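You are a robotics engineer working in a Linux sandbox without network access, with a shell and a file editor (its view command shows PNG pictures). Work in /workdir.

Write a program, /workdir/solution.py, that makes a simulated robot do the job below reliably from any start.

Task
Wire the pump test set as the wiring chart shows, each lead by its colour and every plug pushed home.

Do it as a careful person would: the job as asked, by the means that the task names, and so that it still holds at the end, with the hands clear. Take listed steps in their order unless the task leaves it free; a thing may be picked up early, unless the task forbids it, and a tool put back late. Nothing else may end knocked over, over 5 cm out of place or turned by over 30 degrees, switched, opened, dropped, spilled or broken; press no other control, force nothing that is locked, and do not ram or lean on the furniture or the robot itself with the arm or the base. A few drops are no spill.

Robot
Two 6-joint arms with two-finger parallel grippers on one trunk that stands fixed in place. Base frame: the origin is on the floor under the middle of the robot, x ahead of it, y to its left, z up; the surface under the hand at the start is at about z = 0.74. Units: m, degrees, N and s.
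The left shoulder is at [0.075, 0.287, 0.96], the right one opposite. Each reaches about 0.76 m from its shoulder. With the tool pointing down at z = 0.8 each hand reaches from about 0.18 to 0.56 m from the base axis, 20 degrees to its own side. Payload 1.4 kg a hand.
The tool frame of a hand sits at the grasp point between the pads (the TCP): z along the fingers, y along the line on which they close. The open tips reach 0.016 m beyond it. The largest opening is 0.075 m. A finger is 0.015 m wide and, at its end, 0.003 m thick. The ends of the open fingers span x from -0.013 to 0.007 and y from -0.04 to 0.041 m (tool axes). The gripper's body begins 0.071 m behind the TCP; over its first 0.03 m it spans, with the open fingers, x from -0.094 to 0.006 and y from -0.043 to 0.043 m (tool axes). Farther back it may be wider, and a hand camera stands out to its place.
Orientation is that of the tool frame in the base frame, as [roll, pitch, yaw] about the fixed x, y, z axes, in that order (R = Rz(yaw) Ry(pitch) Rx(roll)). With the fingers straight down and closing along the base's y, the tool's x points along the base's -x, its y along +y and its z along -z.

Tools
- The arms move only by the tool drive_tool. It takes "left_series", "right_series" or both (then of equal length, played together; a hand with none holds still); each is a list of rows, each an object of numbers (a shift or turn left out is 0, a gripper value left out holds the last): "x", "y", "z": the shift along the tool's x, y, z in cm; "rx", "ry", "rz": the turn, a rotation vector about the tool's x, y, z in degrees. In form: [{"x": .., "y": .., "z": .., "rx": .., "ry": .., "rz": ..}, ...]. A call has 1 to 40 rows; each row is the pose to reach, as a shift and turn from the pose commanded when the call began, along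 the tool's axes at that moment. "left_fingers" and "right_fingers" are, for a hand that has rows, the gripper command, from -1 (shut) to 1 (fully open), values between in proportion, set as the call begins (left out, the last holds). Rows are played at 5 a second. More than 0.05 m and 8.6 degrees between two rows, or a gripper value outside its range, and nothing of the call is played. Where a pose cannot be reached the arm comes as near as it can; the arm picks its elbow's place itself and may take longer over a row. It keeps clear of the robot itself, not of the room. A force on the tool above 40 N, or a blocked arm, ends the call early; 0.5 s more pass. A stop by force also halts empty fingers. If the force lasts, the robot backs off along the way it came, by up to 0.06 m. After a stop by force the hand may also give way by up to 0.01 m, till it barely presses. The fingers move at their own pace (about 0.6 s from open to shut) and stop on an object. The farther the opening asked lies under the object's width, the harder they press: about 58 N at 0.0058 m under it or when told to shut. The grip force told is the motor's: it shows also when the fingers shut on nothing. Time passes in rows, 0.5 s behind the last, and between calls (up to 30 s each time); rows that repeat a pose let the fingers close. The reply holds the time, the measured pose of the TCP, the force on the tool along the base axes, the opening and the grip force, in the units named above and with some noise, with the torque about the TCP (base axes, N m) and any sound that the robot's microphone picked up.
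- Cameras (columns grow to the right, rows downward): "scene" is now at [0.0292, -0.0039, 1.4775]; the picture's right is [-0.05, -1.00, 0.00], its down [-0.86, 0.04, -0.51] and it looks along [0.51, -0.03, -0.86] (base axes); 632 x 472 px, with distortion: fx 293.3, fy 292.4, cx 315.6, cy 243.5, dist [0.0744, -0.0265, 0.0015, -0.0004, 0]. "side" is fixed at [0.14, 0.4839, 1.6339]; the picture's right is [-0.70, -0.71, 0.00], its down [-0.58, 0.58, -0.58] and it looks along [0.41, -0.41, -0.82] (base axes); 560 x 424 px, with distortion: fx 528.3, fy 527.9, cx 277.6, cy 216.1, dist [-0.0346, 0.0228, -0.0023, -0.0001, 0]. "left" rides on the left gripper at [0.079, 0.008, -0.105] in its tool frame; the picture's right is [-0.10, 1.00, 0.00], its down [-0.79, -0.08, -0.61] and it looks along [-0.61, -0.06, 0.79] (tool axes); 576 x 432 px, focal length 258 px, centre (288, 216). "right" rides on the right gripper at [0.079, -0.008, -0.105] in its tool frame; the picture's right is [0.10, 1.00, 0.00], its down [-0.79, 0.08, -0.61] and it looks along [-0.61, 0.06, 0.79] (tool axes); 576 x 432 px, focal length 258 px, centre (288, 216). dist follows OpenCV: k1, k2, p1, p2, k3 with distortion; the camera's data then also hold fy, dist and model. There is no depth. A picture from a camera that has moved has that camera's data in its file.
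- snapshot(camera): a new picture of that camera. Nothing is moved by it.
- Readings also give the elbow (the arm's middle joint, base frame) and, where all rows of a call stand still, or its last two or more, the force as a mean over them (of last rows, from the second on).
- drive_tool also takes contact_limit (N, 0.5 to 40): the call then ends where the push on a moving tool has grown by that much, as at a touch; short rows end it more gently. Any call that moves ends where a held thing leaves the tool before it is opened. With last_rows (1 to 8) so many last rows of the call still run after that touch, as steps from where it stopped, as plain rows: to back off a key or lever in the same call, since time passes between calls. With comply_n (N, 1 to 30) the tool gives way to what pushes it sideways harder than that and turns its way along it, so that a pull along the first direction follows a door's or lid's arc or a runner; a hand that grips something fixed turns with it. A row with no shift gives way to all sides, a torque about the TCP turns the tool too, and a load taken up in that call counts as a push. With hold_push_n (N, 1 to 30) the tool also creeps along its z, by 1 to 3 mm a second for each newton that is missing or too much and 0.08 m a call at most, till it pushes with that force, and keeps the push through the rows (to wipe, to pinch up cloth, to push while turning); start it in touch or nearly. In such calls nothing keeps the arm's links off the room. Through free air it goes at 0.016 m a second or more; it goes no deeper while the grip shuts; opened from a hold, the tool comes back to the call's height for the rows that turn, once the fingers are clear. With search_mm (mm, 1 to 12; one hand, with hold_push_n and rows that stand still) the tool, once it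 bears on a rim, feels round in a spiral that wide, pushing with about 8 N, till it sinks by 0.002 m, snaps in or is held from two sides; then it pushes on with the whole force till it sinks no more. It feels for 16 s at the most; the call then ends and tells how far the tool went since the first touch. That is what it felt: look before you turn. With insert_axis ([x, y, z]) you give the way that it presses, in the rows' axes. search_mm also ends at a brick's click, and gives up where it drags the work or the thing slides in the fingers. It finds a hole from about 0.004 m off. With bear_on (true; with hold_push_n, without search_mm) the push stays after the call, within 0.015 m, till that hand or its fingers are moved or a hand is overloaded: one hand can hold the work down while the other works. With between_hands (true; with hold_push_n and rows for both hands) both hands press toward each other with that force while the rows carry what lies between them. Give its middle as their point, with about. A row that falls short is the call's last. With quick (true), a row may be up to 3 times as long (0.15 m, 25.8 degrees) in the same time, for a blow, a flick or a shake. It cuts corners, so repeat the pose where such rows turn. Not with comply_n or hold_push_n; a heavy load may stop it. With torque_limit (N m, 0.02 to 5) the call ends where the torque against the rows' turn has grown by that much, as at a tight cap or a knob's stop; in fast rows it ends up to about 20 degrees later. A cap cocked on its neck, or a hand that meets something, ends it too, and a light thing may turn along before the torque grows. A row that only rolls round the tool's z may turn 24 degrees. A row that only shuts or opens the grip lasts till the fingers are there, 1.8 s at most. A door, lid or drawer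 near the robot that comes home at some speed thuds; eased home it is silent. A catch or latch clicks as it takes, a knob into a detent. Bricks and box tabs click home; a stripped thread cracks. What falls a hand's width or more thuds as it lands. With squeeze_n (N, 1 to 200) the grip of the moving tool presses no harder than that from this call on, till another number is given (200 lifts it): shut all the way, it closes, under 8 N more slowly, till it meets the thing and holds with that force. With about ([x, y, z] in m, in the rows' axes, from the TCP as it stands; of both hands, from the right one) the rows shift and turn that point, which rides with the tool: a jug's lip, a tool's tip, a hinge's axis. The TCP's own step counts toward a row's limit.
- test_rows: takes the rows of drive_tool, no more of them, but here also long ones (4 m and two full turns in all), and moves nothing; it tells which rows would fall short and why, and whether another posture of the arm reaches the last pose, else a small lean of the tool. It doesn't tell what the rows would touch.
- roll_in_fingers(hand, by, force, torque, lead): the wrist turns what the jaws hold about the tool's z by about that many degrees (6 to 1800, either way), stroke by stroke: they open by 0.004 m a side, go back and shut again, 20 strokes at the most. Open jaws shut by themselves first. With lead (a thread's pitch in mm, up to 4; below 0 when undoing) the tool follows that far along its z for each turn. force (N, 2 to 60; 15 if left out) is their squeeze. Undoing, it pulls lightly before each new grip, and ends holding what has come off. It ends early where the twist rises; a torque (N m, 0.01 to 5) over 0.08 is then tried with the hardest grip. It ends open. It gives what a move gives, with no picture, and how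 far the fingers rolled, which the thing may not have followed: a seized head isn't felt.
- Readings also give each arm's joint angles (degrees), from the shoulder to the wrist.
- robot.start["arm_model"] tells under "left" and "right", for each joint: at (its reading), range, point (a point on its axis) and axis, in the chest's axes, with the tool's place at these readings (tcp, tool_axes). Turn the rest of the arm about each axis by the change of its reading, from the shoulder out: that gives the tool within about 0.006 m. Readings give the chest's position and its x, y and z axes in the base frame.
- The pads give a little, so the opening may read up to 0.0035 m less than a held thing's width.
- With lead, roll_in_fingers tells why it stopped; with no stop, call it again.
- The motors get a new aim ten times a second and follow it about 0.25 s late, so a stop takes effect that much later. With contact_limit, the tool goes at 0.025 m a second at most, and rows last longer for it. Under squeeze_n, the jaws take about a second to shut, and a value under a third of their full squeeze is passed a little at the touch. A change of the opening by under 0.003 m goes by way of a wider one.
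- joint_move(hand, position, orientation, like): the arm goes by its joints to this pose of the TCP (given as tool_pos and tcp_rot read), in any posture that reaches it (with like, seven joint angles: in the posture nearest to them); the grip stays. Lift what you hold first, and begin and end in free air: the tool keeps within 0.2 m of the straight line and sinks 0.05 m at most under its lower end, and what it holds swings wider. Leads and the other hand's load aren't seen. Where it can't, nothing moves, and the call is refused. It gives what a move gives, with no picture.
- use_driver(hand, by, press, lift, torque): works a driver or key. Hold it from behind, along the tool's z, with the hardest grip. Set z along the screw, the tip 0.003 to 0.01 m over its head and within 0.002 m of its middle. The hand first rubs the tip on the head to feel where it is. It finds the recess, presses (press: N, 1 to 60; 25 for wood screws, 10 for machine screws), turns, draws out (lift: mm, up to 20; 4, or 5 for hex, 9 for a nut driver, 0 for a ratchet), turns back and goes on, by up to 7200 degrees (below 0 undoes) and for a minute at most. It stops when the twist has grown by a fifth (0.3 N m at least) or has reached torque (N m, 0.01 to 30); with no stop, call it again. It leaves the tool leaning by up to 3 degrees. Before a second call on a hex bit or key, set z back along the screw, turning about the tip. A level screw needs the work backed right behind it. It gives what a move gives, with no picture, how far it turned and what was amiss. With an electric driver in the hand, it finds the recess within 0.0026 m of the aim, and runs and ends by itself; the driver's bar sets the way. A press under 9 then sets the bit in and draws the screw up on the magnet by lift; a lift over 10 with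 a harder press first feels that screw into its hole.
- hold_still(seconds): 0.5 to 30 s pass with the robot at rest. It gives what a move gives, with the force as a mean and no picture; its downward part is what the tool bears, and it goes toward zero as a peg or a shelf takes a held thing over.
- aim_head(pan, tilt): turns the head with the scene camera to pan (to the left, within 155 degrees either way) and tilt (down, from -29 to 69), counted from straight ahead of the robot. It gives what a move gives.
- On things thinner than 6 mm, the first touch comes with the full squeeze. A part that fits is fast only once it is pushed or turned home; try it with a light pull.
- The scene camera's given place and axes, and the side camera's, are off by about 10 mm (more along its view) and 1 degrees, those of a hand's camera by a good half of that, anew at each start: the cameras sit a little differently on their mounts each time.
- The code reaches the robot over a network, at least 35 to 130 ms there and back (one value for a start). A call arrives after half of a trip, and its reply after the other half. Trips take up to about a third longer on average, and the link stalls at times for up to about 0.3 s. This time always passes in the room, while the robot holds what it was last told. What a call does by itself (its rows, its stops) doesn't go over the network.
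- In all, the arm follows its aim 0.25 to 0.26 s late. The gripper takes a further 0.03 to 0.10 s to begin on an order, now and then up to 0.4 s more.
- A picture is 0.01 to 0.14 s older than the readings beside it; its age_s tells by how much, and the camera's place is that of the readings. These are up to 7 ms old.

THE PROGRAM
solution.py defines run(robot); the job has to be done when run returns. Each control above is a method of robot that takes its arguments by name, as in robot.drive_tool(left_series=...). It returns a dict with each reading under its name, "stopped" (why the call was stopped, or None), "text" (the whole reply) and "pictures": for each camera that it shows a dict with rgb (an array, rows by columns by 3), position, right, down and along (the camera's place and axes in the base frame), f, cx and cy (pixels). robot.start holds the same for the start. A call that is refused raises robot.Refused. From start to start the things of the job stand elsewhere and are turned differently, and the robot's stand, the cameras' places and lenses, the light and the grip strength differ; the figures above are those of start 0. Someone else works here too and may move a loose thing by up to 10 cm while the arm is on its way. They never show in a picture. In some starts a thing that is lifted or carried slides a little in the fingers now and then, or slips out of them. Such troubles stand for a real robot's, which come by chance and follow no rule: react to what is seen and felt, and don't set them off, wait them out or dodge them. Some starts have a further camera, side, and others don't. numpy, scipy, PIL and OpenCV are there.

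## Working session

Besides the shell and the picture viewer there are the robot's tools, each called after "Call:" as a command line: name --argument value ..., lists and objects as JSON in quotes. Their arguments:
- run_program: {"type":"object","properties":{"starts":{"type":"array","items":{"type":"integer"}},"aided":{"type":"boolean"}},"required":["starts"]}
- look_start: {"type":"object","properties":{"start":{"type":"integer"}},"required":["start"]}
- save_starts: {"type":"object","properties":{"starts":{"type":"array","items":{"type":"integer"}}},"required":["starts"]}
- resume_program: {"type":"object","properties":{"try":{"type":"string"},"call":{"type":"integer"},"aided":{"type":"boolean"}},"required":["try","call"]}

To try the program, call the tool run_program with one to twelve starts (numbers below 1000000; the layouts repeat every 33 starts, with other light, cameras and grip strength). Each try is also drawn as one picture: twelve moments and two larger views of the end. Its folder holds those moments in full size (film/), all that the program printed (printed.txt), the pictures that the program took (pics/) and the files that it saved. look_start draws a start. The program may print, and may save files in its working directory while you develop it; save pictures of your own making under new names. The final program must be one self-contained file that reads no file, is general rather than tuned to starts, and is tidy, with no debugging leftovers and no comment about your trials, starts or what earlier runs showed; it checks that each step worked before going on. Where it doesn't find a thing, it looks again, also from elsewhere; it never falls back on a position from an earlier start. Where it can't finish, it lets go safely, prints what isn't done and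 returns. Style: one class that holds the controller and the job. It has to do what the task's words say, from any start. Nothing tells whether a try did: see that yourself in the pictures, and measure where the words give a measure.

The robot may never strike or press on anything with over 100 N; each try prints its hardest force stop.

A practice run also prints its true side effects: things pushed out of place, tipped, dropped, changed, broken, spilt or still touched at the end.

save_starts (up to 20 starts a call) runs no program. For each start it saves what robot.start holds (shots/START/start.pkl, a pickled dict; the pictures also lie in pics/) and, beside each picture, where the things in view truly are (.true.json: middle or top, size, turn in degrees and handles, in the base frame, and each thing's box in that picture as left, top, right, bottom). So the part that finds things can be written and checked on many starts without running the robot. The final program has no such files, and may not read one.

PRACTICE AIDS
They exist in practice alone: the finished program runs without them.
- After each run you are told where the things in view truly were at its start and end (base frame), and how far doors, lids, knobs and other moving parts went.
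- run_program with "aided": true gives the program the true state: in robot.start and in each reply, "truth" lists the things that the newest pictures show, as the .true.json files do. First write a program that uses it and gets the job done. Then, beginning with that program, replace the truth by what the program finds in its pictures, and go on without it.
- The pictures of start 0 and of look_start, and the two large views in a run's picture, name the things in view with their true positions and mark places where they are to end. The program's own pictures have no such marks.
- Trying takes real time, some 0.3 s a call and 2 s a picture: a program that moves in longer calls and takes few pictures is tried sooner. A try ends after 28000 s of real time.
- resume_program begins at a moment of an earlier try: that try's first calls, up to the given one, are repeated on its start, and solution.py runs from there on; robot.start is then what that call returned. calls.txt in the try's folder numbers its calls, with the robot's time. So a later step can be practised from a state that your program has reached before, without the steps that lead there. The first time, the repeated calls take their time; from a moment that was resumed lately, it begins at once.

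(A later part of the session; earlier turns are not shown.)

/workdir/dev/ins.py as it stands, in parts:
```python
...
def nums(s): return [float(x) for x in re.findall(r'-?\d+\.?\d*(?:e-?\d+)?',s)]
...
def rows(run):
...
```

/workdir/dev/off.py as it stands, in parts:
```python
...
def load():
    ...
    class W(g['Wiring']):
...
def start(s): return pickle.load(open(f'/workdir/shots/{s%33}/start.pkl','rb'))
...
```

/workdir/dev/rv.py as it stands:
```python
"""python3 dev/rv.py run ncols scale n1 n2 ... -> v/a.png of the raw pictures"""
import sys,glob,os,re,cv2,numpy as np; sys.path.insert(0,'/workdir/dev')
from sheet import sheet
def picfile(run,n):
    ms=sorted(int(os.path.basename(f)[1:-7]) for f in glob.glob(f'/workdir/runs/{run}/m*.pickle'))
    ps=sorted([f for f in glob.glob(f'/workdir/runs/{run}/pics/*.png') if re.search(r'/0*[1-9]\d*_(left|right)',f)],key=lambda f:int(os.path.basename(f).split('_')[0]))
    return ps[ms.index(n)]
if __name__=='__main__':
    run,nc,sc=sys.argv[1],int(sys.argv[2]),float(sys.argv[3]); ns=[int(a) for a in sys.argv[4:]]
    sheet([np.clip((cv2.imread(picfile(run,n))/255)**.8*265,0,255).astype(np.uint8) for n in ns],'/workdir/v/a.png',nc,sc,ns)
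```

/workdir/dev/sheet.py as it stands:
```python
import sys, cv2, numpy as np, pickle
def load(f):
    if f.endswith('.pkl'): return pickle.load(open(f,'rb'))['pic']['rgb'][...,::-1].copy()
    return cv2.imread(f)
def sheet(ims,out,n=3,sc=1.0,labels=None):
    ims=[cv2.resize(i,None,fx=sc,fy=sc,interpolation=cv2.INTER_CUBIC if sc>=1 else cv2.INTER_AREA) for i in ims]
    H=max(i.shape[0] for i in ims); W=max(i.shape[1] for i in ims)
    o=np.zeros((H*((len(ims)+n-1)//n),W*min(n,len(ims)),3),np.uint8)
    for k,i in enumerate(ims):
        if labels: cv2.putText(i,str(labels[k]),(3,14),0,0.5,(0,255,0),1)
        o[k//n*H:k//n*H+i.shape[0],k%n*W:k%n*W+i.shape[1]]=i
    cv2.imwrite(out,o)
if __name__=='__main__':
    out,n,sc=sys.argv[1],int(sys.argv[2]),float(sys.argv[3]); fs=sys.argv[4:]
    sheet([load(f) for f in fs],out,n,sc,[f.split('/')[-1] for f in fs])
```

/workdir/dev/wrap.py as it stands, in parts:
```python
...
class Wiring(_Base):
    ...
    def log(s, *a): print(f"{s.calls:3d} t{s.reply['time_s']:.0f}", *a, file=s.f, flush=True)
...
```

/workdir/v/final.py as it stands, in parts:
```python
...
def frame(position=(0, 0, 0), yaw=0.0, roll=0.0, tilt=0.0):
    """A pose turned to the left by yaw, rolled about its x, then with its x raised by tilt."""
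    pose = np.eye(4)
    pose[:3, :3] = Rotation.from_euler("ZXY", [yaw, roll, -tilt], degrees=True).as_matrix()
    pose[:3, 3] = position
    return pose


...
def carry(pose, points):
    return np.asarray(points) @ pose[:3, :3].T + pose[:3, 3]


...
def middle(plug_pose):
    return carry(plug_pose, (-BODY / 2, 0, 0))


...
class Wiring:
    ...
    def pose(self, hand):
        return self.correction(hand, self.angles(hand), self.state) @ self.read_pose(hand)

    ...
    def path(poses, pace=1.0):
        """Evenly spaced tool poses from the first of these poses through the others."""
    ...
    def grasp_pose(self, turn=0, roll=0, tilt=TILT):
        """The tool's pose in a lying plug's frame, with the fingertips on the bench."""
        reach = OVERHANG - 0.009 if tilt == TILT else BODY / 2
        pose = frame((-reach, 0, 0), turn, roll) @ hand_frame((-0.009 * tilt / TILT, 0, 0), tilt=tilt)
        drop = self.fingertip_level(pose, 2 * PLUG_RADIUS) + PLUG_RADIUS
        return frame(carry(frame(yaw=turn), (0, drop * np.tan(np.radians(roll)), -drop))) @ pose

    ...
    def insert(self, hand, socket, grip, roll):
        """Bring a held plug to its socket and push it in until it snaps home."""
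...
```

```bash
cd /workdir; cat > dev/c1.py <<'E'
import sys; sys.path.insert(0,'dev')
from off import *; from ins import rows,nums
g=load(); globals().update({k:v for k,v in g.items() if k[0]!='_'}); w=W(start(0)); G=w.grasp_pose(); print(inv(G)[:3,3]*1000)
np.set_printoptions(precision=1,suppress=True)
for run in sys.argv[1:]:
    L=open(f'runs/{run}/log.txt').read().split('\n'); w=W(start(int(run.split('start')[1])))
    for r in rows(run):
        if r['k']!=1: continue
        n=int(r['see'][0]); d=pickle.load(open(f'runs/{run}/m{n:03d}.pickle','rb')); w.reply=d['read']; w.state=d['state']; h=d['hand']
        tool=w.pose(h); pan=r['pan']; P=frame(np.array(pan[1:4])/1000,pan[4],0,pan[5])
        t=min([t for t in d['truth'] if t['name'].startswith(r['col']+' plug')],key=lambda t:norm(t['centre']-tool[:3,3]))
        c=r['sock'].copy(); c[1]={'CONT':0,'ARRA':.26,'MOTO':-.27}[r['nm'][:4]]+min((.01,-.04,-.09),key=lambda c:abs(c+{'CONT':0,'ARRA':.26,'MOTO':-.27}[r['nm'][:4]]-pan[2]/1000))
        true_in=carry(G@inv(tool)@P,np.array(t['centre'])-c)*1000+[15,0,0]
        see=r['see']; S=frame(np.array(see[1:4])/1000,see[4],0,see[5]); bel=carry(G@inv(tool),middle(S))*1000+[15,0,0]
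        land=[nums(l.split('landed')[1]) for l in L if 'landed' in l and int(l.split()[0])<n][-1]
        gap=[nums(l.split('gap')[1]) for l in L if ' gap ' in l and int(l.split()[0])<n][-1]
        print(run[-1],n,r['col'][:3],r['nm'],h[0],'true',true_in,'seen',bel,'lying',-np.array(land[:3]),'F',land[-1],'gap',gap[0],'tilt',t['tilt'],'p',see[5])
E
python3 dev/c1.py 022_start0 022_start1 022_start2 022_start3
```

```text
[-18.1   0.   24.2]
0 223 bro CONTU r true [-7.4 -0.1 -2.1] seen [-0.7  0.6 -5.5] lying [-1.   1.  -3.4] F 5.2 gap 0.0119 tilt 89 p -0.9
0 324 bla CONTP- l true [-3.2 -1.4 -1.9] seen [-2.1 -1.  -3.5] lying [-2.5  0.4 -1.8] F 6.6 gap 0.0119 tilt 91 p -1.4
0 408 yel CONTW r true [-5.2 -0.3 -0.2] seen [-0.4  0.  -4. ] lying [-2.  -0.1 -2.5] F 5.2 gap 0.0118 tilt 90 p 0.3
0 492 bla CONTP- l true [-3.8 -0.8  0.3] seen [ 3.4 -1.8 -3.3] lying [-0.2  1.  -2.8] F 6.8 gap 0.0117 tilt 93 p 2.3
0 622 red CONTP+ l true [-2.5 -0.8  0.1] seen [-3.2 -0.7 -2.2] lying [-1.5 -2.6 -2.5] F 5.8 gap 0.0118 tilt 91 p -1.1
0 686 red ARRA+ l true [-4.8 -2.4  0.1] seen [-0.9 -1.  -3.5] lying [ 1.2 -1.4 -4.3] F 7.0 gap 0.0116 tilt 89 p -2.2
0 770 blu CONTV r true [-5.7  0.1 -0.1] seen [ 0.5  0.5 -4.2] lying [-0.5  2.3 -3.2] F 5.9 gap 0.0118 tilt 90 p 1.3
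0 820 blu MOTOV r true [ 2.2 -0.7  0.3] seen [-0.6  0.3 -0.5] lying [-1.7  1.5 -0.2] F 7.8 gap 0.0119 tilt 91 p -0.4
0 841 yel CONTW r true [-7.4 -0.1  1.1] seen [-0.6  0.2 -3.7] lying [-1.1  0.3 -3.7] F 5.2 gap 0.0117 tilt 86 p -2.1
0 952 yel CONTW r true [-12.3  -0.9   1.8] seen [-0.1  0.1 -6.7] lying [-2.3 -0.6 -2.3] F 4.8 gap 0.0115 tilt 88 p -8.9
0 1090 yel MOTOW r true [-0.8 -0.5  0.8] seen [ 1.8  0.8 -1.2] lying [ 1.1 -1.6 -2.7] F 5.8 gap 0.0116 tilt 89 p -0.1
0 1137 yel CONTW r true [-8.6 -0.7  0.5] seen [-2.5 -0.3 -3.6] lying [-2.3  0.7 -3.3] F 5.6 gap 0.0121 tilt 87 p -1.5
0 1392 yel CONTW l true [ 1.1 -0.1 -3.1] seen [ 3.2 -0.3 -3.1] lying [ 2.3  1.  -2.8] F 4.6 gap 0.0116 tilt 89 p -0.3
0 1438 bro MOTOU r true [-2.6  0.1 -0.2] seen [ 3.3  0.7 -4. ] lying [-1.3  0.1 -2.2] F 4.7 gap 0.0115 tilt 88 p -2.8
0 1718 bro CONTU l true [-7.8 -1.  -0.2] seen [-0.6 -0.1 -4.9] lying [-1.1  2.1 -3.6] F 5.9 gap 0.0121 tilt 90 p -0.2
1 282 yel CONTW r true [-1.9 -0.  -1.4] seen [-0.8  0.7 -2.8] lying [-1.2 -0.6 -2.1] F 5.9 gap 0.0119 tilt 90 p 1.4
1 360 red CONTP+ l true [-6.  -0.8 -0.6] seen [-2.3 -0.8 -4.4] lying [-1.3  0.7 -4.7] F 5.0 gap 0.0119 tilt 88 p 2.1
1 470 bla CONTP- l true [ 1.5  0.1 -0.6] seen [ 3.4  0.  -3. ] lying [-0.3 -1.1 -1.8] F 4.8 gap 0.0121 tilt 95 p 2.9
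1 505 bla ARRA_ l true [-4.1 -0.7 -1.5] seen [ 1.  -0.7 -6.1] lying [-1.6  2.5 -5.3] F 7.3 gap 0.0116 tilt 94 p 1.8
1 595 bla ARRA_ l true [ 2.6 -0.7 -2.2] seen [ 0.8 -0.5 -2.3] lying [-2.7 -0.3 -1.2] F 4.8 gap 0.0116 tilt 93 p 0.7
1 621 blu CONTV r true [-3.9 -0.4 -0.1] seen [ 0.1  0.5 -2.9] lying [ 1.7  0.2 -4.6] F 7.0 gap 0.0118 tilt 90 p 1.3
1 671 blu MOTOV r true [-0.6 -0.3 -0.5] seen [ 0.5 -0.2 -2.8] lying [-0.9  1.6 -1.9] F 7.1 gap 0.0119 tilt 90 p 0.6
1 745 blu MOTOV r true [ 4.   0.1 -0.3] seen [ 1.9  0.7 -1.1] lying [ 0.1 -0.4 -1.2] F 9.4 gap 0.0118 tilt 90 p 1.5
1 814 red CONTP+ l true [-4.7 -0.5  0.2] seen [-3.6 -0.9 -3.5] lying [-1.6 -2.8 -3.1] F 6.5 gap 0.0113 tilt 90 p -0.3
1 843 red ARRA+ l true [-3.3 -3.3 -2.2] seen [ 1.4 -1.7 -3.1] lying [-0.6  0.3 -2.5] F 6.1 gap 0.0116 tilt 94 p 3.7
1 913 red ARRA+ l true [-10.9  -2.9  -1.8] seen [-2.  -1.  -4.4] lying [-1.6 -0.5 -5.3] F 6.1 gap 0.0114 tilt 92 p 1.0
1 985 red ARRA+ l true [-4.  -2.  -2.5] seen [ 2.1 -0.4 -3.4] lying [-0.2 -1.6 -2.5] F 6.6 gap 0.0115 tilt 93 p 2.9
1 1062 red ARRA+ l true [-4.5 -2.4 -2.6] seen [ 4.1 -0.7 -4.4] lying [-1.5  0.3 -2.6] F 5.9 gap 0.0118 tilt 93 p 3.2
1 1140 red ARRA+ l true [-5.2 -2.1 -2.1] seen [ 3.5 -0.4 -4.3] lying [-0.  -0.8 -4.4] F 5.2 gap 0.0116 tilt 92 p 2.2
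1 1183 yel CONTW r true [-5.2 -0.  -0.6] seen [ 1.6  1.4 -5.1] lying [ 2.4  1.2 -4.7] F 6.2 gap 0.0119 tilt 89 p -0.4
1 1266 yel MOTOW r true [ 3.1 -0.4 -0.5] seen [ 0.6  0.7 -1.2] lying [-1.2 -0.1 -0.8] F 6.9 gap 0.0117 tilt 91 p 2.2
1 1699 yel CONTW l true [-0.9 -0.9 -1.6] seen [ 3.1 -0.6 -3.7] lying [ 0.4  1.5 -3.2] F 5.4 gap 0.0116 tilt 89 p 0.1
2 186 bla CONTP- l true [2.4 0.1 1.1] seen [ 1.  -0.4 -0.5] lying [-2.1 -2.8 -0.2] F 5.1 gap 0.0119 tilt 94 p 0.8
2 229 bla ARRA_ l true [-0.2 -0.5 -0.7] seen [-1.2 -0.9 -2. ] lying [-3.4  1.5  0.1] F 6.7 gap 0.0117 tilt 95 p 0.7
2 281 bro CONTU r true [-1.6  0.5 -0.7] seen [ 0.6 -0.  -2.6] lying [-0.   1.5 -1.5] F 5.7 gap 0.0117 tilt 89 p -1.0
2 357 yel CONTW r true [ 0.1 -0.4 -1.6] seen [-0.1 -0.3 -2.4] lying [-1.4 -0.9 -1.5] F 6.5 gap 0.0115 tilt 91 p 1.8
2 382 yel MOTOW r true [-5.   0.3 -0.8] seen [-0.5  0.8 -3.3] lying [-1.2 -0.7 -2.6] F 7.3 gap 0.0117 tilt 88 p -1.7
2 439 red CONTP+ l true [-7.3 -0.6  0.6] seen [-3.  -0.4 -3.1] lying [-3.5 -1.5 -3.1] F 5.1 gap 0.0118 tilt 90 p 2.4
2 516 blu CONTV r true [-2.6 -0.3 -0.8] seen [-0.4  0.3 -4.1] lying [-1.6 -0.1 -1.8] F 7.3 gap 0.012 tilt 90 p -2.6
2 543 blu MOTOV r true [-1.2  0.2  0.6] seen [ 0.9  0.2 -1.6] lying [-1.9 -1.5 -0.9] F 6.2 gap 0.0117 tilt 90 p -0.0
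2 571 bro CONTU r true [ 1.5  0.7 -2. ] seen [ 0.9 -0.2 -2.9] lying [-0.  -0.8 -1.5] F 5.5 gap 0.0119 tilt 90 p -1.8
2 732 red CONTP+ l true [-5.7 -0.6  0.1] seen [-2.4 -0.6 -2.9] lying [-1.5  0.9 -2.7] F 6.3 gap 0.0116 tilt 91 p -0.4
2 780 red ARRA+ l true [-8.  -5.9  0.8] seen [-2.3 -1.3 -2.5] lying [-1.8  0.7 -1.8] F 10.0 gap 0.0116 tilt 90 p -0.8
2 860 red ARRA+ l true [-6.  -4.1 -0.7] seen [-2.  -0.9 -3.5] lying [-0.8 -0.  -2.5] F 9.1 gap 0.0116 tilt 91 p 0.3
2 937 red ARRA+ l true [-5.3 -5.  -0.3] seen [-3.2 -1.1 -2.3] lying [-2.4  0.  -1.9] F 10.4 gap 0.0116 tilt 90 p -0.4
2 1016 red ARRA+ l true [-6.  -4.5 -2. ] seen [-3.2 -1.5 -1.7] lying [-2.5  0.7 -1.2] F 7.3 gap 0.0121 tilt 93 p 3.3
2 1084 red ARRA+ l true [-8.  -4.3 -0.7] seen [-4.6 -0.2 -2.4] lying [-2.3  0.6 -3.1] F 9.3 gap 0.0117 tilt 91 p 1.1
2 1152 red ARRA+ l true [-6.  -2.3 -1.9] seen [-2.4 -0.1 -1.8] lying [-1.2 -0.7 -1.6] F 14.1 gap 0.0118 tilt 93 p 2.5
2 1231 red ARRA+ l true [-5.4 -3.  -1.4] seen [-2.1 -0.6 -1.5] lying [-1.2 -0.7 -1.4] F 8.2 gap 0.0116 tilt 93 p 3.1
3 346 yel CONTW r true [-1.9  0.  -3.1] seen [-2.3  0.5 -5. ] lying [-2.7  0.4 -2.8] F 5.6 gap 0.0115 tilt 90 p -0.2
3 372 yel MOTOW r true [-4.5 -0.2 -0.1] seen [-1.9  0.7 -1.9] lying [-2.3 -1.8 -1.7] F 5.4 gap 0.0123 tilt 89 p -0.5
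3 476 bla CONTP- l true [ 0.2 -0.5  0.6] seen [ 0.8 -0.7 -1.7] lying [-0.4 -0.3 -0.2] F 6.5 gap 0.0117 tilt 92 p -1.7
3 554 bla ARRA_ l true [-1.3 -1.6 -0.4] seen [ 1.8 -0.2 -2.5] lying [-0.4  0.3 -0.6] F 5.5 gap 0.0117 tilt 94 p -2.2
3 631 bla ARRA_ l true [ 3.1 -0.7 -0.7] seen [ 1.5  0.4 -2.9] lying [-2.6  1.6  0.1] F 8.6 gap 0.012 tilt 94 p -3.8
3 671 blu CONTV r true [-7.1  0.   1. ] seen [-0.7  0.5 -3.7] lying [-2.   1.3 -4.8] F 6.4 gap 0.0115 tilt 90 p 0.4
3 807 blu CONTV r true [-5.9  1.4 -0.7] seen [ 2.3  1.9 -5. ] lying [ 1.4 -0.9 -5.3] F 7.6 gap 0.0116 tilt 88 p 0.1
3 853 blu MOTOV r true [-5.4  0.3  0.7] seen [-2.5  0.7 -2.3] lying [-0.5 -2.  -3.4] F 5.4 gap 0.0118 tilt 90 p 0.0
3 1118 red CONTP+ l true [-2.4  0.2  0.9] seen [-2.2 -0.2 -1. ] lying [-2.1 -0.2 -0.9] F 6.1 gap 0.0116 tilt 91 p 1.2
3 1144 red ARRA+ l true [-3.5 -2.7 -2. ] seen [-0.8 -0.2 -1.3] lying [-0.8 -0.7 -1.1] F 10.9 gap 0.0116 tilt 94 p 3.6
3 1360 bro CONTU r true [-4.5  0.2  0.9] seen [-3.8  1.  -1.9] lying [-0.3  1.4 -1.9] F 6.0 gap 0.0117 tilt 91 p -1.2
3 1422 bro MOTOU r true [-1.8 -0.1 -0.4] seen [ 2.6  0.5 -3.6] lying [ 3.4  0.6 -3.4] F 6.0 gap 0.0118 tilt 90 p -1.1
```

```bash
cd /workdir; grep -l search_mm dev/* old/* old/*/* 2>/dev/null; ls dev old runs | tr '\n' ' '; grep -h -m3 search_mm runs/*/calls.txt | cut -c1-300 | head; cd runs/022_start2; python3 ../../dev/sheet.py ../../v/a.png 4 1.3 p780.png p860.png p937.png p1016.png p229.png p382.png p543.png p281.png
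```

```text
dev: a1.py a2.py a3.py a4.py a5.py b1.py b10.py b11.py b2.py b3.py b4.py b5.py b6.py b7.py b8.py b9.py base.py base2.py base3.py base4.py c1.py face0.py fresh.py ins.py kin.py m1.py near.py off.py rv.py sheet.py t1.py t10.py t11.py t12.py t13.py t2.py t3.py t4.py t5.py t6.py t7.py t8.py t9.py track0.py util.py v1.py v2.py v3.py wrap.py  old: src_021  runs: 004_start4 005_start0 006_start0 007_start0 008_start0 009_start0 010_start0 011_start0 012_start0 013_start0 014_start0 015_start0 016_start0 017_start0 017_start1 017_start10 017_start2 017_start3 017_start4 017_start5 017_start6 017_start7 017_start8 017_start9 018_start0 019_start0 020_start0 021_start0 021_start1 021_start2 021_start3 022_start0 022_start1 022_start2 022_start3 
```

View /workdir/v/a.png

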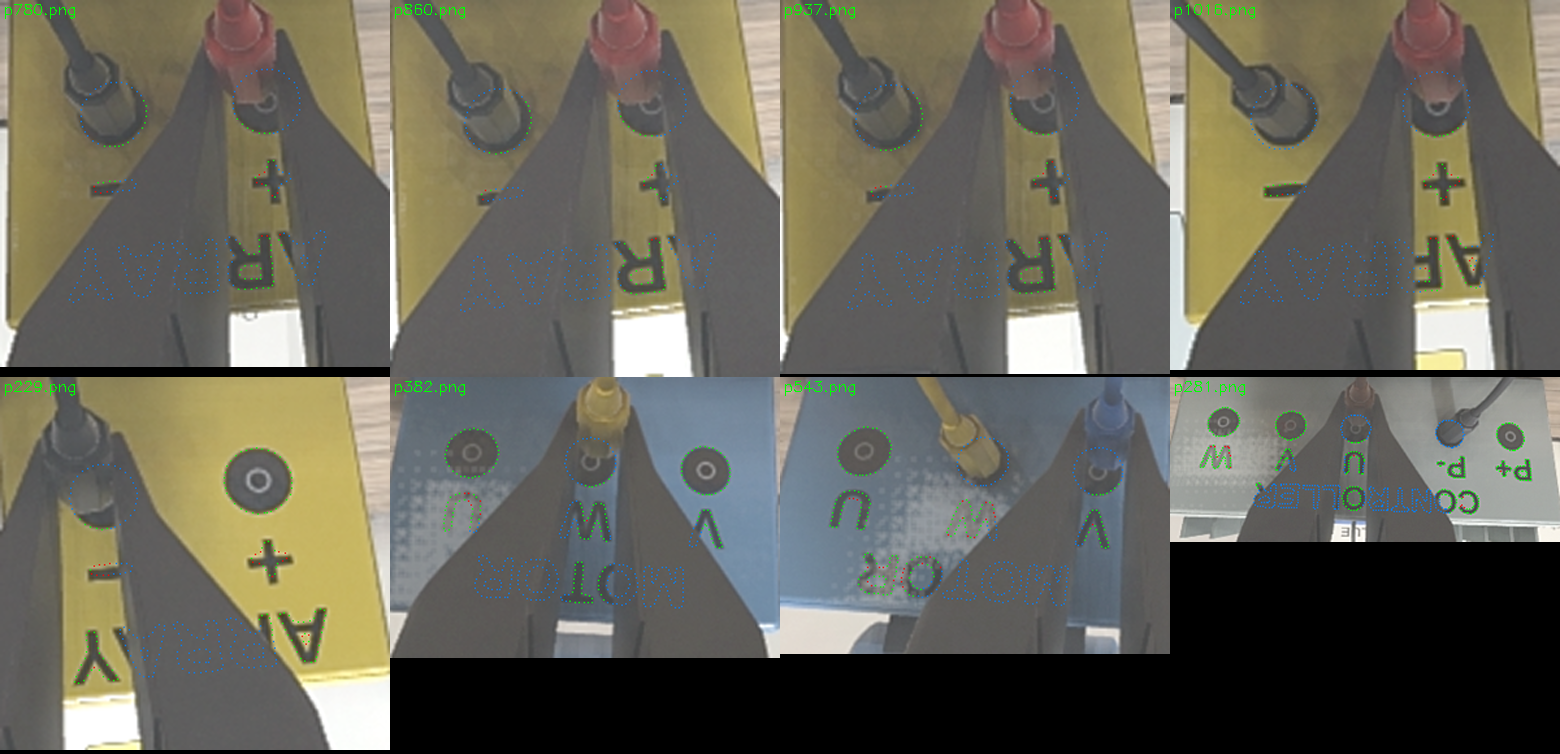

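```bash
cd /workdir; grep -n "search_mm\|hold_push" dev/*.py | cut -c1-200 | head; grep -c "search_mm" runs/*/calls.txt | grep -v ":0"; head -c 600 runs/022_start2/calls.txt; grep -E " pan (780|860|937|1016|776|777|778|779) " runs/022_start2/log.txt; awk '$1>=770 && $1<=795' runs/022_start2/log.txt | cut -c1-170
```

```text
1 2.2 s drive_tool
2 4.7 s drive_tool
3 4.8 s snapshot
4 9.8 s drive_tool
5 9.9 s snapshot
6 17.1 s drive_tool
7 19.1 s drive_tool
8 19.2 s snapshot
9 25.1 s drive_tool
10 25.2 s snapshot
11 28.2 s drive_tool
12 28.3 s snapshot
13 33.8 s drive_tool
14 34.0 s snapshot
15 40.9 s drive_tool
16 41.0 s snapshot
17 48.9 s drive_tool
18 49.0 s snapshot
19 52.3 s drive_tool
20 52.4 s snapshot
21 57.6 s drive_tool
22 61.0 s drive_tool
23 61.1 s snapshot
24 68.0 s drive_tool
25 68.1 s snapshot
26 73.3 s drive_tool
27 73.5 s snapshot
28 80.4 s drive_tool
29 80.5 s snapshot
30 84.7 s drive_tool
31 84.8 s 777 t1348      pan 777 [456.6 214.2 783.0 y5.7 p0.0] in tool [ -8.6 -25.1 124.1] 0.89
780 t1353      pan 780 [454.6 216.7 785.4 y5.6 p0.0] in tool [-33.2 -18.4  38.5] 0.83
860 t1498      pan 860 [455.0 217.6 785.1 y5.2 p0.0] in tool [-34.9 -18.1  39.6] 0.92
937 t1637      pan 937 [455.0 216.9 785.2 y5.4 p-0.1] in tool [-34.2 -18.6  37.3] 0.84
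1016 t1781      pan 1016 [452.6 215.1 785.7 y2.6 p2.5] in tool [-37.8 -23.5  42.9] 0.80
773 t1343      see 773 [295.1 390.9 745.3 y67.3 p-1.1] in tool [-13.2   0.8  24.4] 0.63 0.87
773 t1343      landed [1.8 -0.7 1.8 y-0.5 p0.0] tips 0.741 [-2.2, -2.3, 10.0]
774 t1345      gap 0.0116 54.9
777 t1348      see 777 [400.6 238.7 865.5 y0.2 p0.6] in tool [-13.9  -0.4  24.7] 0.51 0.69
777 t1348      pan 777 [456.6 214.2 783.0 y5.7 p0.0] in tool [ -8.6 -25.1 124.1] 0.89
777 t1348      depth grip -3.0 [-3.] [-3.1, 0.2, -0.8] [(0.387, 0.244, 0.869)]
780 t1353      see 780 [429.6 232.0 784.9 y5.5 p-0.8] in tool [-14.   -0.5  25.5] 0.51 0.67
780 t1353      pan 780 [454.6 216.7 785.4 y5.6 p0.0] in tool [-33.2 -18.4  38.5] 0.83
781 t1355      depth before -6.5 [-0.3 -0.7] [1.6, -0.4, -1.4] [(0.417, 0.236, 0.788)]
782 t1360      depth felt 7.7 [-3.1  2.6] [-4.2, 1.4, 0.8] [(0.431, 0.236, 0.791)]
783 t1364      depth 25 7.9 [-1.7 -0. ] [0.5, 0.1, -1.5] [(0.431, 0.238, 0.789)]
784 t1367      !! stopped in row 12 (left hand): the arm was blocked; the commanded pose None [-5.3, 1.7, 0.8]
784 t1367      depth 32 3.1 [0.9 2. ] [-5.3, 1.7, 0.8] [(0.426, 0.238, 0.792)]
788 t1371      see 788 [427.2 234.9 787.7 y5.3 p2.4] in tool [-14.7  -0.6  24.6] 0.49 0.66
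788 t1371      pan 788 [455.1 216.9 785.7 y5.7 p0.0] in tool [-33.9 -21.4  42.1] 0.77
791 t1375      depth before -6.8 [0.2 4.5] [-5.2, 1.8, 0.9] [(0.417, 0.237, 0.794)]
792 t1379      depth felt 6.3 [-1.6  5.1] [3.2, -1.0, 0.1] [(0.43, 0.237, 0.794)]
793 t1384      depth 25 6.8 [-0.9  3.7] [-0.3, -1.5, 0.1] [(0.43, 0.237, 0.793)]
794 t1386      !! stopped in row 12 (left hand): the arm was blocked; the commanded pose None [-7.0, 0.9, 0.6]
794 t1386      depth 32 -0.6 [0.7 7.7] [-7.0, 0.9, 0.6] [(0.423, 0.238, 0.798)]
```

```bash
cd /workdir/runs; awk '$1>=1201 && $1<=1230' 022_start0/log.txt | cut -c1-170; echo; grep -B14 -m1 "did not come down" 022_start1/log.txt | cut -c1-150; echo; for s in 1 2 3; do grep -B1 "is not where" 022_start$s/log.txt | grep see | cut -c1-130; done; grep -B3 "not recog\|refused\|move of" 022_start*/log.txt | cut -c1-220
```

```text
1201 t1986 JOB ('yellow', 'last') [425.8 22.6 746.3 y49.9 p0.0] CONT W left direct turn=0 tilt=37 lean=0 roll=0 cost=0
1205 t1993      see 1205 [423.2 20.5 746.5 y50.9 p-0.3] in tool [  58.3 -108.1   98.3] 0.64 1.00
1211 t2001      settle 6 145.8 [ -7.2  -8.8 -12.7]
1212 t2001      see 1212 [423.1 20.4 746.9 y50.8 p0.2] in tool [  58.2 -107.5   97.7] 0.63 0.99
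1218 t2007      settle 6 150.4 [ -7.1  -8.8 -12.6]
1228 t2016   >> Setback: the bench was not felt.
1228 t2016   done 6
1229 t2016 JOB ('yellow', 'last') [423.1 20.4 746.9 y50.8 p0.0] CONT W left direct turn=0 tilt=37 lean=0 roll=0 cost=0

1288 t2131      settle 6 151.9 [-6.1 -8.3 -6.2]
1289 t2131      see 1289 [443.2 -53.6 749.0 y35.2 p0.1] in tool [  14.9 -110.9  133.4] 0.70 0.99
1295 t2136      settle 6 156.2 [-6.1 -8.3 -6.2]
1300 t2144      see 1300 [444.9 -52.4 747.2 y34.8 p0.1] in tool [ -43.3 -110.2   39.3] 0.70 1.00
1300 t2144      landed [-12.5 116.5 0.4 y-8.4 p-7.8] tips 0.7413 [-1.8, 1.2, 7.0]
1307 t2151      settle 6 60.2 [-3.4 -4.  -3. ]
1313 t2155      see 1313 [446.7 -52.5 746.0 y35.2 p0.2] in tool [-30.4 -52.2  34.5] 0.63 0.99
1313 t2155      landed [-11.1 55.1 2.0 y-5.0 p-3.9] tips 0.7415 [-2.4, 1.8, 5.2]
1320 t2161      settle 6 61.4 [-3.4 -3.9 -3.1]
1326 t2165      see 1326 [451.2 -51.5 744.7 y35.0 p-0.7] in tool [-32.5 -56.2  37.2] 0.66 0.99
1326 t2165      landed [-14.4 59.3 3.2 y-4.5 p-3.8] tips 0.7416 [-4.8, 7.6, 5.3]
1333 t2171      settle 6 64.4 [-3.  -3.9 -3.2]
1339 t2175      see 1339 [451.3 -51.1 744.5 y36.2 p-0.5] in tool [-32.4 -54.7  37.5] 0.68 0.99
1339 t2175      landed [-13.5 58.5 3.1 y-5.6 p-3.7] tips 0.7413 [-3.4, 4.1, 5.5]
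1340 t2176   >> Setback: the fingers did not come down beside the yellow plug.

167 t299      see 167 [437.7 21.5 744.6 y91.6 p-0.9] in tool [ 24.   32.6 107. ] 0.25 0.39
174 t314      see 174 [401.5 -504.3 745.4 y-91.7 p1.4] in tool [ 41.7 -24.   95.2] 0.50 0.18
213 t379      see 213 [438.4 -27.6 740.2 y-92.2 p0.9] in tool [  6.1  10.  100.6] 0.26 0.46
226 t412      see 226 [361.9 489.9 738.7 y90.1 p-0.0] in tool [-10.8  42.9 109.2] 0.69 -0.33
1650 t2417      see 1650 [377.9 -189.3 743.0 y133.2 p-0.5] in tool [  74.1 -102.9  164.9] 0.27 0.28
1775 t2590      see 1775 [394.7 -217.1 746.8 y133.5 p-2.9] in tool [21.2  6.5 -2.1] 0.21 0.22
1801 t2616      see 1801 [367.1 -210.0 749.3 y140.4 p-0.1] in tool [95.6 -8.5 60.8] 0.14 0.31
1813 t2634      see 1813 [428.7 -374.6 743.3 y-139.9 p-0.4] in tool [ 89.3 -35.3  -6.3] 0.34 0.43
1822 t2660      see 1822 [373.2 -212.5 745.9 y152.6 p3.5] in tool [  6.1   5.2 100.3] 0.27 0.59
1869 t2740      see 1869 [371.8 -203.9 747.7 y162.5 p1.1] in tool [ 5.7 16.  99.7] 0.21 0.65
585 t1017      see 585 [366.2 -383.0 733.4 y-54.0 p-3.1] in tool [ 7.6  5.4 40.9] 0.19 0.35
595 t1035      see 595 [364.5 -399.2 742.0 y-62.8 p-1.1] in tool [-8.4 -5.1 48.8] 0.29 0.29
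605 t1054      see 605 [366.7 -403.7 740.3 y-63.5 p-0.1] in tool [-12.   -3.5  47.8] 0.22 0.35
625 t1087      see 625 [366.5 -384.9 732.7 y-55.5 p-2.5] in tool [ 6.   4.4 43.2] 0.17 0.38
658 t1142      see 658 [365.2 -402.1 741.2 y-63.2 p-1.9] in tool [-14.1  -0.3  47.6] 0.23 0.33
690 t1196      see 690 [366.8 -380.6 735.7 y-52.2 p-2.3] in tool [ 8.7  5.1 40.3] 0.21 0.33
1249 t2189      see 1249 [366.8 -403.1 741.6 y-65.3 p2.6] in tool [-13.1  -0.   28.9] 0.17 0.23
1282 t2245      see 1282 [366.1 -384.9 732.5 y-54.3 p-1.8] in tool [ 7.5  2.3 43. ] 0.18 0.35
1335 t2334      see 1335 [421.1 53.3 749.8 y7.6 p1.0] in tool [27.1 25.3 74.4] 0.21 0.11
400 t832      see 400 [369.8 4.3 772.3 y88.8 p4.8] in tool [-31.4  45.6  72.3] 0.35 0.56
750 t1413      see 750 [391.8 -425.5 739.6 y-77.6 p-0.2] in tool [-8.5  3.7 28.9] 0.10 0.27
758 t1428      see 758 [289.1 -49.2 759.5 y-77.1 p1.4] in tool [-16.9 -21.5  88.2] 0.29 0.33
869 t1620      see 869 [392.3 -423.6 741.1 y-75.0 p-1.7] in tool [-8.9  7.3 26.9] 0.17 0.33
877 t1635      see 877 [439.3 -517.3 750.6 y-86.2 p1.5] in tool [-7.6 22.2 96.5] 0.27 0.03
893 t1668      see 893 [384.7 -428.5 744.9 y-85.4 p1.3] in tool [-14.4   0.6  26.4] 0.06 0.45
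906 t1691      see 906 [388.7 -426.0 733.0 y-84.2 p-6.9] in tool [-1.2  2.9 30.9] 0.17 0.17
946 t1762      see 946 [392.9 -415.6 741.3 y-74.1 p-4.1] in tool [-3.3  8.  22. ] 0.18 0.35
986 t1829      see 986 [384.6 -429.0 745.2 y-86.1 p3.5] in tool [-16.3  -1.2  27.3] 0.08 0.42
1032 t1902      see 1032 [404.3 -414.7 736.9 y-68.9 p-1.9] in tool [-7.8  9.6 31.4] 0.22 0.31
1071 t1964      see 1071 [397.1 -419.5 741.1 y-73.0 p-2.1] in tool [-7.9  9.9 25.6] 0.18 0.28
022_start0/log.txt-1512 t2368      pan 1512 None in tool None 0.97
022_start0/log.txt-1514 t2371      see 1514 [428.9 -21.6 840.1 y1.0 p0.4] in tool [-12.2   1.7  24.3] 0.59 0.56
022_start0/log.txt-1514 t2371      pan 1514 None in tool None 0.99
022_start0/log.txt:1514 t2371   >> Setback: the CONTROLLER panel was not recognised.
--
022_start1/log.txt-1790 t2607      settle 6 193.2 [-14.7 -39.7 -38.3]
022_start1/log.txt-1791 t2607      see 1791 [423.9 -377.0 737.9 y-140.7 p-1.7] in tool [ -50.  -115.5  185.2] 0.34 0.89
022_start1/log.txt-1797 t2612      settle 6 203.2 [-14.6 -39.7 -38.2]
022_start1/log.txt:1797 t2612   >> Setback: a move of the right hand was refused (the rows must be a list of 1 to 40 entries).
--
022_start3/log.txt-1391 t2484      pan 1391 None in tool None 0.29
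022_start3/log.txt-1393 t2486      see 1393 [388.7 -378.4 848.6 y-0.7 p-4.2] in tool [-17.2   0.9  28.5] 0.36 0.46
022_start3/log.txt-1393 t2486      pan 1393 None in tool None 0.33
022_start3/log.txt:1393 t2486   >> Setback: the MOTOR panel was not recognised.
```

```bash
cd /workdir; python3 - <<'E'
import pickle
d=pickle.load(open('runs/022_start0/m1205.pickle','rb')); print(d['read']['text'])
d=pickle.load(open('runs/022_start1/m1791.pickle','rb')); print(d['read']['text'][:900])
d=pickle.load(open('shots/0/start.pkl','rb')); print(d['arm_model']['left']['range'],d['arm_model']['right']['range'])
E
awk '$1>=576 && $1<=606' runs/022_start2/log.txt | cut -c1-150;  awk '$1>=738 && $1<=751' runs/022_start3/log.txt | cut -c1-150
python3 - <<'E'
import sys; sys.path.insert(0,'/workdir/dev')
from rv import *
ims=[]
for run,ns in (('022_start2',(583,585,595)),('022_start3',(746,750,869)),('022_start1',(167,174,226))):
    ms=sorted(int(os.path.basename(f)[1:-7]) for f in glob.glob(f'/workdir/runs/{run}/m*.pickle'))
    for n in ns:
        n=min(ms,key=lambda m:abs(m-n)); im=cv2.imread(picfile(run,n))[0:260,130:450]; im=np.clip((im/255)**.8*265,0,255).astype(np.uint8); cv2.putText(im,str(n),(3,14),0,.5,(0,255,0)); ims.append(im)
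sheet(ims,'/workdir/v/a.png',3,1.4)
E
```

```text
time_s: 1993.3
left_tool_pos: [0.3682, 0.1021, 0.8657]
left_tcp_rot: [-179.1, 28.3, -143.3]
left_force: [-1.7, 2.2, -0.6]
left_wrist_torque: [-0.07, 0.0, -0.03]
left_finger_gap: 0.0242
left_finger_force: 0.0
left_joint angles: [38.7, 19.9, 0.0, 107.7, 43.7, 117.1, 73.1]
left_elbow: [0.148, 0.2316, 1.2069]
left hand out of reach, approached as far as the arm can: row 12 (row 12: the arm would meet the other arm; short by 0.008 m and 1.0 degrees)
right_tool_pos: [0.4345, 0.0063, 0.9105]
right_tcp_rot: [178.2, 6.0, -170.6]
right_force: [2.0, 1.4, 0.1]
right_wrist_torque: [-0.01, -0.02, 0.01]
right_finger_gap: 0.0748
right_finger_force: 0.1
right_joint angles: [37.2, 63.2, 0.0, 23.2, 87.4, 91.2, 27.6]
right_elbow: [0.2657, -0.1444, 1.0819]
left joints allow a turn about the tool's z of: [0.0, -40.0]
chest position: [0.0001, -0.0002, 0.9602]
chest axes: [[1.0, 0.0, 0.0], [0.0, 1.0, 0.0], [0.0, 0.0, 1.0]]
head pan, tilt: [-3.0, 59.2]
stops so far: 32, the hardest at 40 N
time_s: 2606.9
left_tool_pos: [0.4064, -0.1597, 0.8931]
left_tcp_rot: [170.7, 28.3, 134.4]
left_force: [9.1, 10.6, -0.9]
left_wrist_torque: [-0.91, 0.71, 0.41]
left_finger_gap: 0.0231
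left_finger_force: 0.0
left_joint angles: [56.3, 68.4, 0.0, 19.7, 65.6, 104.3, 9.7]
left_elbow: [0.2045, 0.08, 1.0557]
right_tool_pos: [0.3679, -0.2627, 0.9246]
right_tcp_rot: [-178.0, -9.8, 179.1]
right_force: [-6.9, -13.0, 3.7]
right_wrist_torque: [0.95, -0.7, -0.47]
right_finger_gap: 0.0228
right_finger_force: 0.1
right_joint angles: [6.3, 28.4, 0.0, 84.2, 77.4, 90.7, 7.1]
right_elbow: [0.2033, -0.2846, 1.1895]
right hand out of reach, approached as far as the arm can: row 1 (row 1: the arm would meet the other arm; short by 0.007 m and 2.0 degrees)
right joints allow a turn about the tool's z of: [0.0, 0.0]
chest position: [0.0, -0.0, 0.96]
chest axes: [[1.0, 0.0, 0.0], [0.0, 1.0, 0.0], [0.0, 0.0, 1.0]]
[[-148.0, 173.0], [-88.0, 118.0], [0.0, 0.0], [2.0, 175.0], [-88.0, 88.0], [2.0, 178.0], [-118.0, 118.0]] [[-148.0, 173.0], [-88.0, 118.0], [0.0, 0.0], [2.0, 175.0], [-88.0, 88.0], [2.0, 178.0], [-118.0, 118.0]]
576 t1000   done 7
579 t1004 survey 3 brown[360 -384 y-64]1.59
580 t1004 JOB ('brown', 'last') [360.1 -384.0 745.3 y-64.3 p-0.0] MOTO U right direct turn=0 tilt=37 lean=0 roll=0 cost=0
583 t1012      see 583 [363.6 -396.1 740.0 y-65.0 p-0.3] in tool [ 8.7 -2.3 90.8] 0.56 0.82
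585 t1017      see 585 [366.2 -383.0 733.4 y-54.0 p-3.1] in tool [ 7.6  5.4 40.9] 0.19 0.35
585 t1017   >> Setback: the brown plug is not where it was.
586 t1019   done 7
589 t1024 survey 3 brown[361 -384 y-64]1.48
590 t1024 JOB ('brown', 'last') [360.6 -383.6 743.7 y-64.2 p-0.0] MOTO U right direct turn=0 tilt=37 lean=0 roll=0 cost=0
593 t1030      see 593 [362.5 -391.3 742.5 y-63.4 p-1.1] in tool [ 9.2 -4.6 86.7] 0.51 0.87
595 t1035      see 595 [364.5 -399.2 742.0 y-62.8 p-1.1] in tool [-8.4 -5.1 48.8] 0.29 0.29
595 t1035   >> Setback: the brown plug is not where it was.
596 t1038   done 7
599 t1042 survey 3 brown[360 -383 y-64]1.37
600 t1042 JOB ('brown', 'last') [360.3 -383.5 744.7 y-64.0 p-0.0] MOTO U right direct turn=0 tilt=37 lean=0 roll=0 cost=0
603 t1049      see 603 [364.1 -395.5 740.1 y-63.6 p0.3] in tool [ 9.1 -7.  91.2] 0.54 0.88
605 t1054      see 605 [366.7 -403.7 740.3 y-63.5 p-0.1] in tool [-12.   -3.5  47.8] 0.22 0.35
605 t1054   >> Setback: the brown plug is not where it was.
606 t1056   done 7
738 t1394 JOB ('brown', 0) [384.7 -416.4 739.8 y-83.8 p-0.0] CONT U right direct turn=0 tilt=37 lean=0 roll=0 cost=0
741 t1401      see 741 [384.8 -423.8 744.4 y-86.7 p0.1] in tool [ 6.   0.3 90. ] 0.56 0.94
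743 t1406      see 743 [384.9 -428.2 744.5 y-84.5 p-2.0] in tool [-8.4 -0.3 44.9] 0.53 0.73
750 t1413      see 750 [391.8 -425.5 739.6 y-77.6 p-0.2] in tool [-8.5  3.7 28.9] 0.10 0.27
750 t1413   >> Setback: the brown plug is not where it was.
751 t1415   done 4
```

View /workdir/v/a.png

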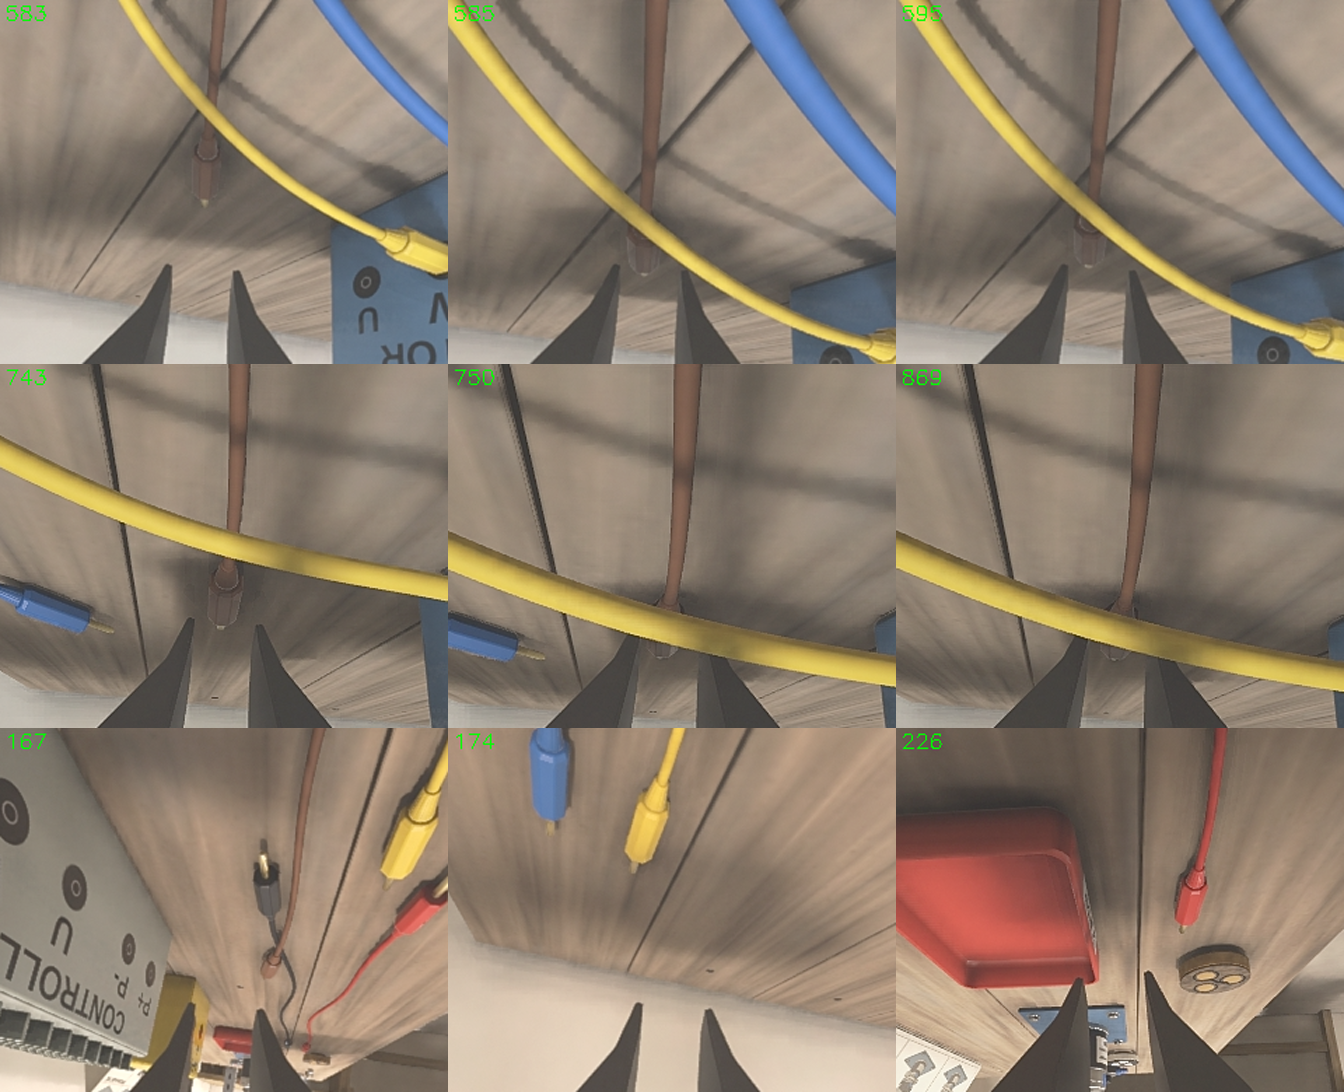

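```bash
cd /workdir; awk '$1<=232' runs/022_start1/log.txt | grep -E "JOB|>>|!!|laid|survey|gap" | cut -c1-250; python3 - <<'E'
import sys,glob,cv2; sys.path.insert(0,'/workdir/dev')
from sheet import sheet
fs=sorted(glob.glob('/workdir/runs/022_start1/pics/*_scene.png'),key=lambda f:int(f.split('/')[-1].split('_')[0]))
sheet([cv2.imread(f)[150:320,90:540] for f in fs[1:10]],'/workdir/v/a.png',3,1.15,[f.split('/')[-1] for f in fs[1:10]])
E
```

```text
 31 t88 survey 21 brown[480 -297 y-86]1.56 brown[443 160 y94]1.42 yellow[387 -359 y-89]1.57 yellow[375 101 y88]1.51 red[351 227 y93]1.68 red[418 -231 y-92]1.60 blue[325 137 y91]1.56 blue[338 -342 y-89]1.54 black[462 -209 y-83]1.56 black[442 279 y96]1
 32 t88 JOB ('blue', 'draw') [337.9 -342.5 744.6 y-88.8 p-0.0] right lay turn=0 tilt=37 lean=0 roll=0 cost=0
 43 t107      gap 0.0118 54.0
 51 t116   laid [362.3 -501.8 746.3 y-90.0 p-0.0] wish [324.8 -501.8 0.0 y-90.0 p-0.0]
 57 t128 survey 5 blue[363 -488 y-90]1.65 blue[333 -9 y98]1.61
 58 t128 JOB ('yellow', 'draw') [387.0 -358.6 747.3 y-89.1 p-0.0] right lay turn=0 tilt=37 lean=0 roll=0 cost=0
 71 t148      gap 0.0117 54.3
 78 t156   laid [402.5 -501.1 746.3 y-90.0 p-0.0] wish [375.2 -501.1 0.0 y-90.0 p-0.0]
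 84 t168 survey 5 yellow[403 -498 y-87]1.61 yellow[393 -16 y95]1.59
 85 t168 JOB ('brown', 'draw') [479.8 -296.6 743.3 y-85.9 p-0.0] right lay turn=0 tilt=37 lean=8 roll=0 cost=3
 97 t186      gap 0.0116 53.8
104 t195   laid [443.1 -500.1 746.3 y-90.0 p-0.0] wish [442.7 -500.1 0.0 y-90.0 p-0.0]
110 t207 survey 5 brown[433 -492 y-77]1.62 brown[482 -24 y82]1.52
111 t207 JOB ('black', 'draw') [442.2 279.0 741.7 y96.4 p0.0] left lay turn=-15 tilt=37 lean=0 roll=0 cost=4
123 t228      gap 0.0117 53.6
131 t237   laid [393.7 483.2 746.3 y90.0 p0.0] wish [461.9 483.2 0.0 y90.0 p0.0]
137 t250 survey 5 black[448 -5 y-84]1.61 black[397 474 y95]1.52
138 t250 JOB ('red', 'draw') [351.3 226.7 744.7 y93.1 p0.0] left lay turn=0 tilt=10 lean=0 roll=0 cost=4
147 t266      gap 0.0117 53.8
156 t276   laid [363.6 483.2 746.3 y90.0 p0.0] wish [418.2 483.2 0.0 y90.0 p0.0]
162 t287 survey 5 red[366 -1 y-95]1.68 red[367 479 y91]1.63
163 t287 JOB ('brown', 0) [482.2 -23.5 742.6 y81.9 p0.0] CONT U right direct turn=0 tilt=37 lean=-8 roll=0 cost=3
167 t299   >> Setback: the brown plug is not where it was.
170 t307 survey 3 brown[417 102 y82]1.56
171 t307 JOB ('brown', 'draw') [433.2 -491.9 741.2 y-76.6 p-0.0] right lay turn=0 tilt=37 lean=0 roll=0 cost=0
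174 t314   >> Setback: the brown plug is not where it was.
177 t321 survey 3 brown[427 -317 y90]1.32
178 t321 JOB ('brown', 'draw') [427.4 -317.1 744.0 y90.1 p0.0] right lay turn=0 tilt=37 lean=0 roll=0 cost=3
192 t340      gap 0.0118 54.5
200 t352   laid [432.9 -499.5 746.3 y-90.0 p-0.0] wish [416.5 -499.5 0.0 y-90.0 p-0.0]
208 t368 survey 7 brown[412 -467 y109]1.42 brown[484 -220 y-78]1.33
209 t368 JOB ('black', 0) [448.2 -4.9 743.9 y-83.6 p-0.0] CONT P- left direct turn=0 tilt=37 lean=0 roll=0 cost=0
213 t379   >> Setback: the black plug is not where it was.
221 t399 survey 8 black[507 -214 y-52]1.39
222 t399 JOB ('black', 'draw') [396.8 473.5 740.7 y94.9 p0.0] left lay turn=0 tilt=37 lean=0 roll=0 cost=0
226 t412   >> Setback: the black plug is not where it was.
231 t425 survey 5 black[416 238 y96]1.59
232 t425 JOB ('black', 'draw') [415.6 238.5 744.0 y96.3 p0.0] left lay turn=0 tilt=10 lean=0 roll=0 cost=4
```

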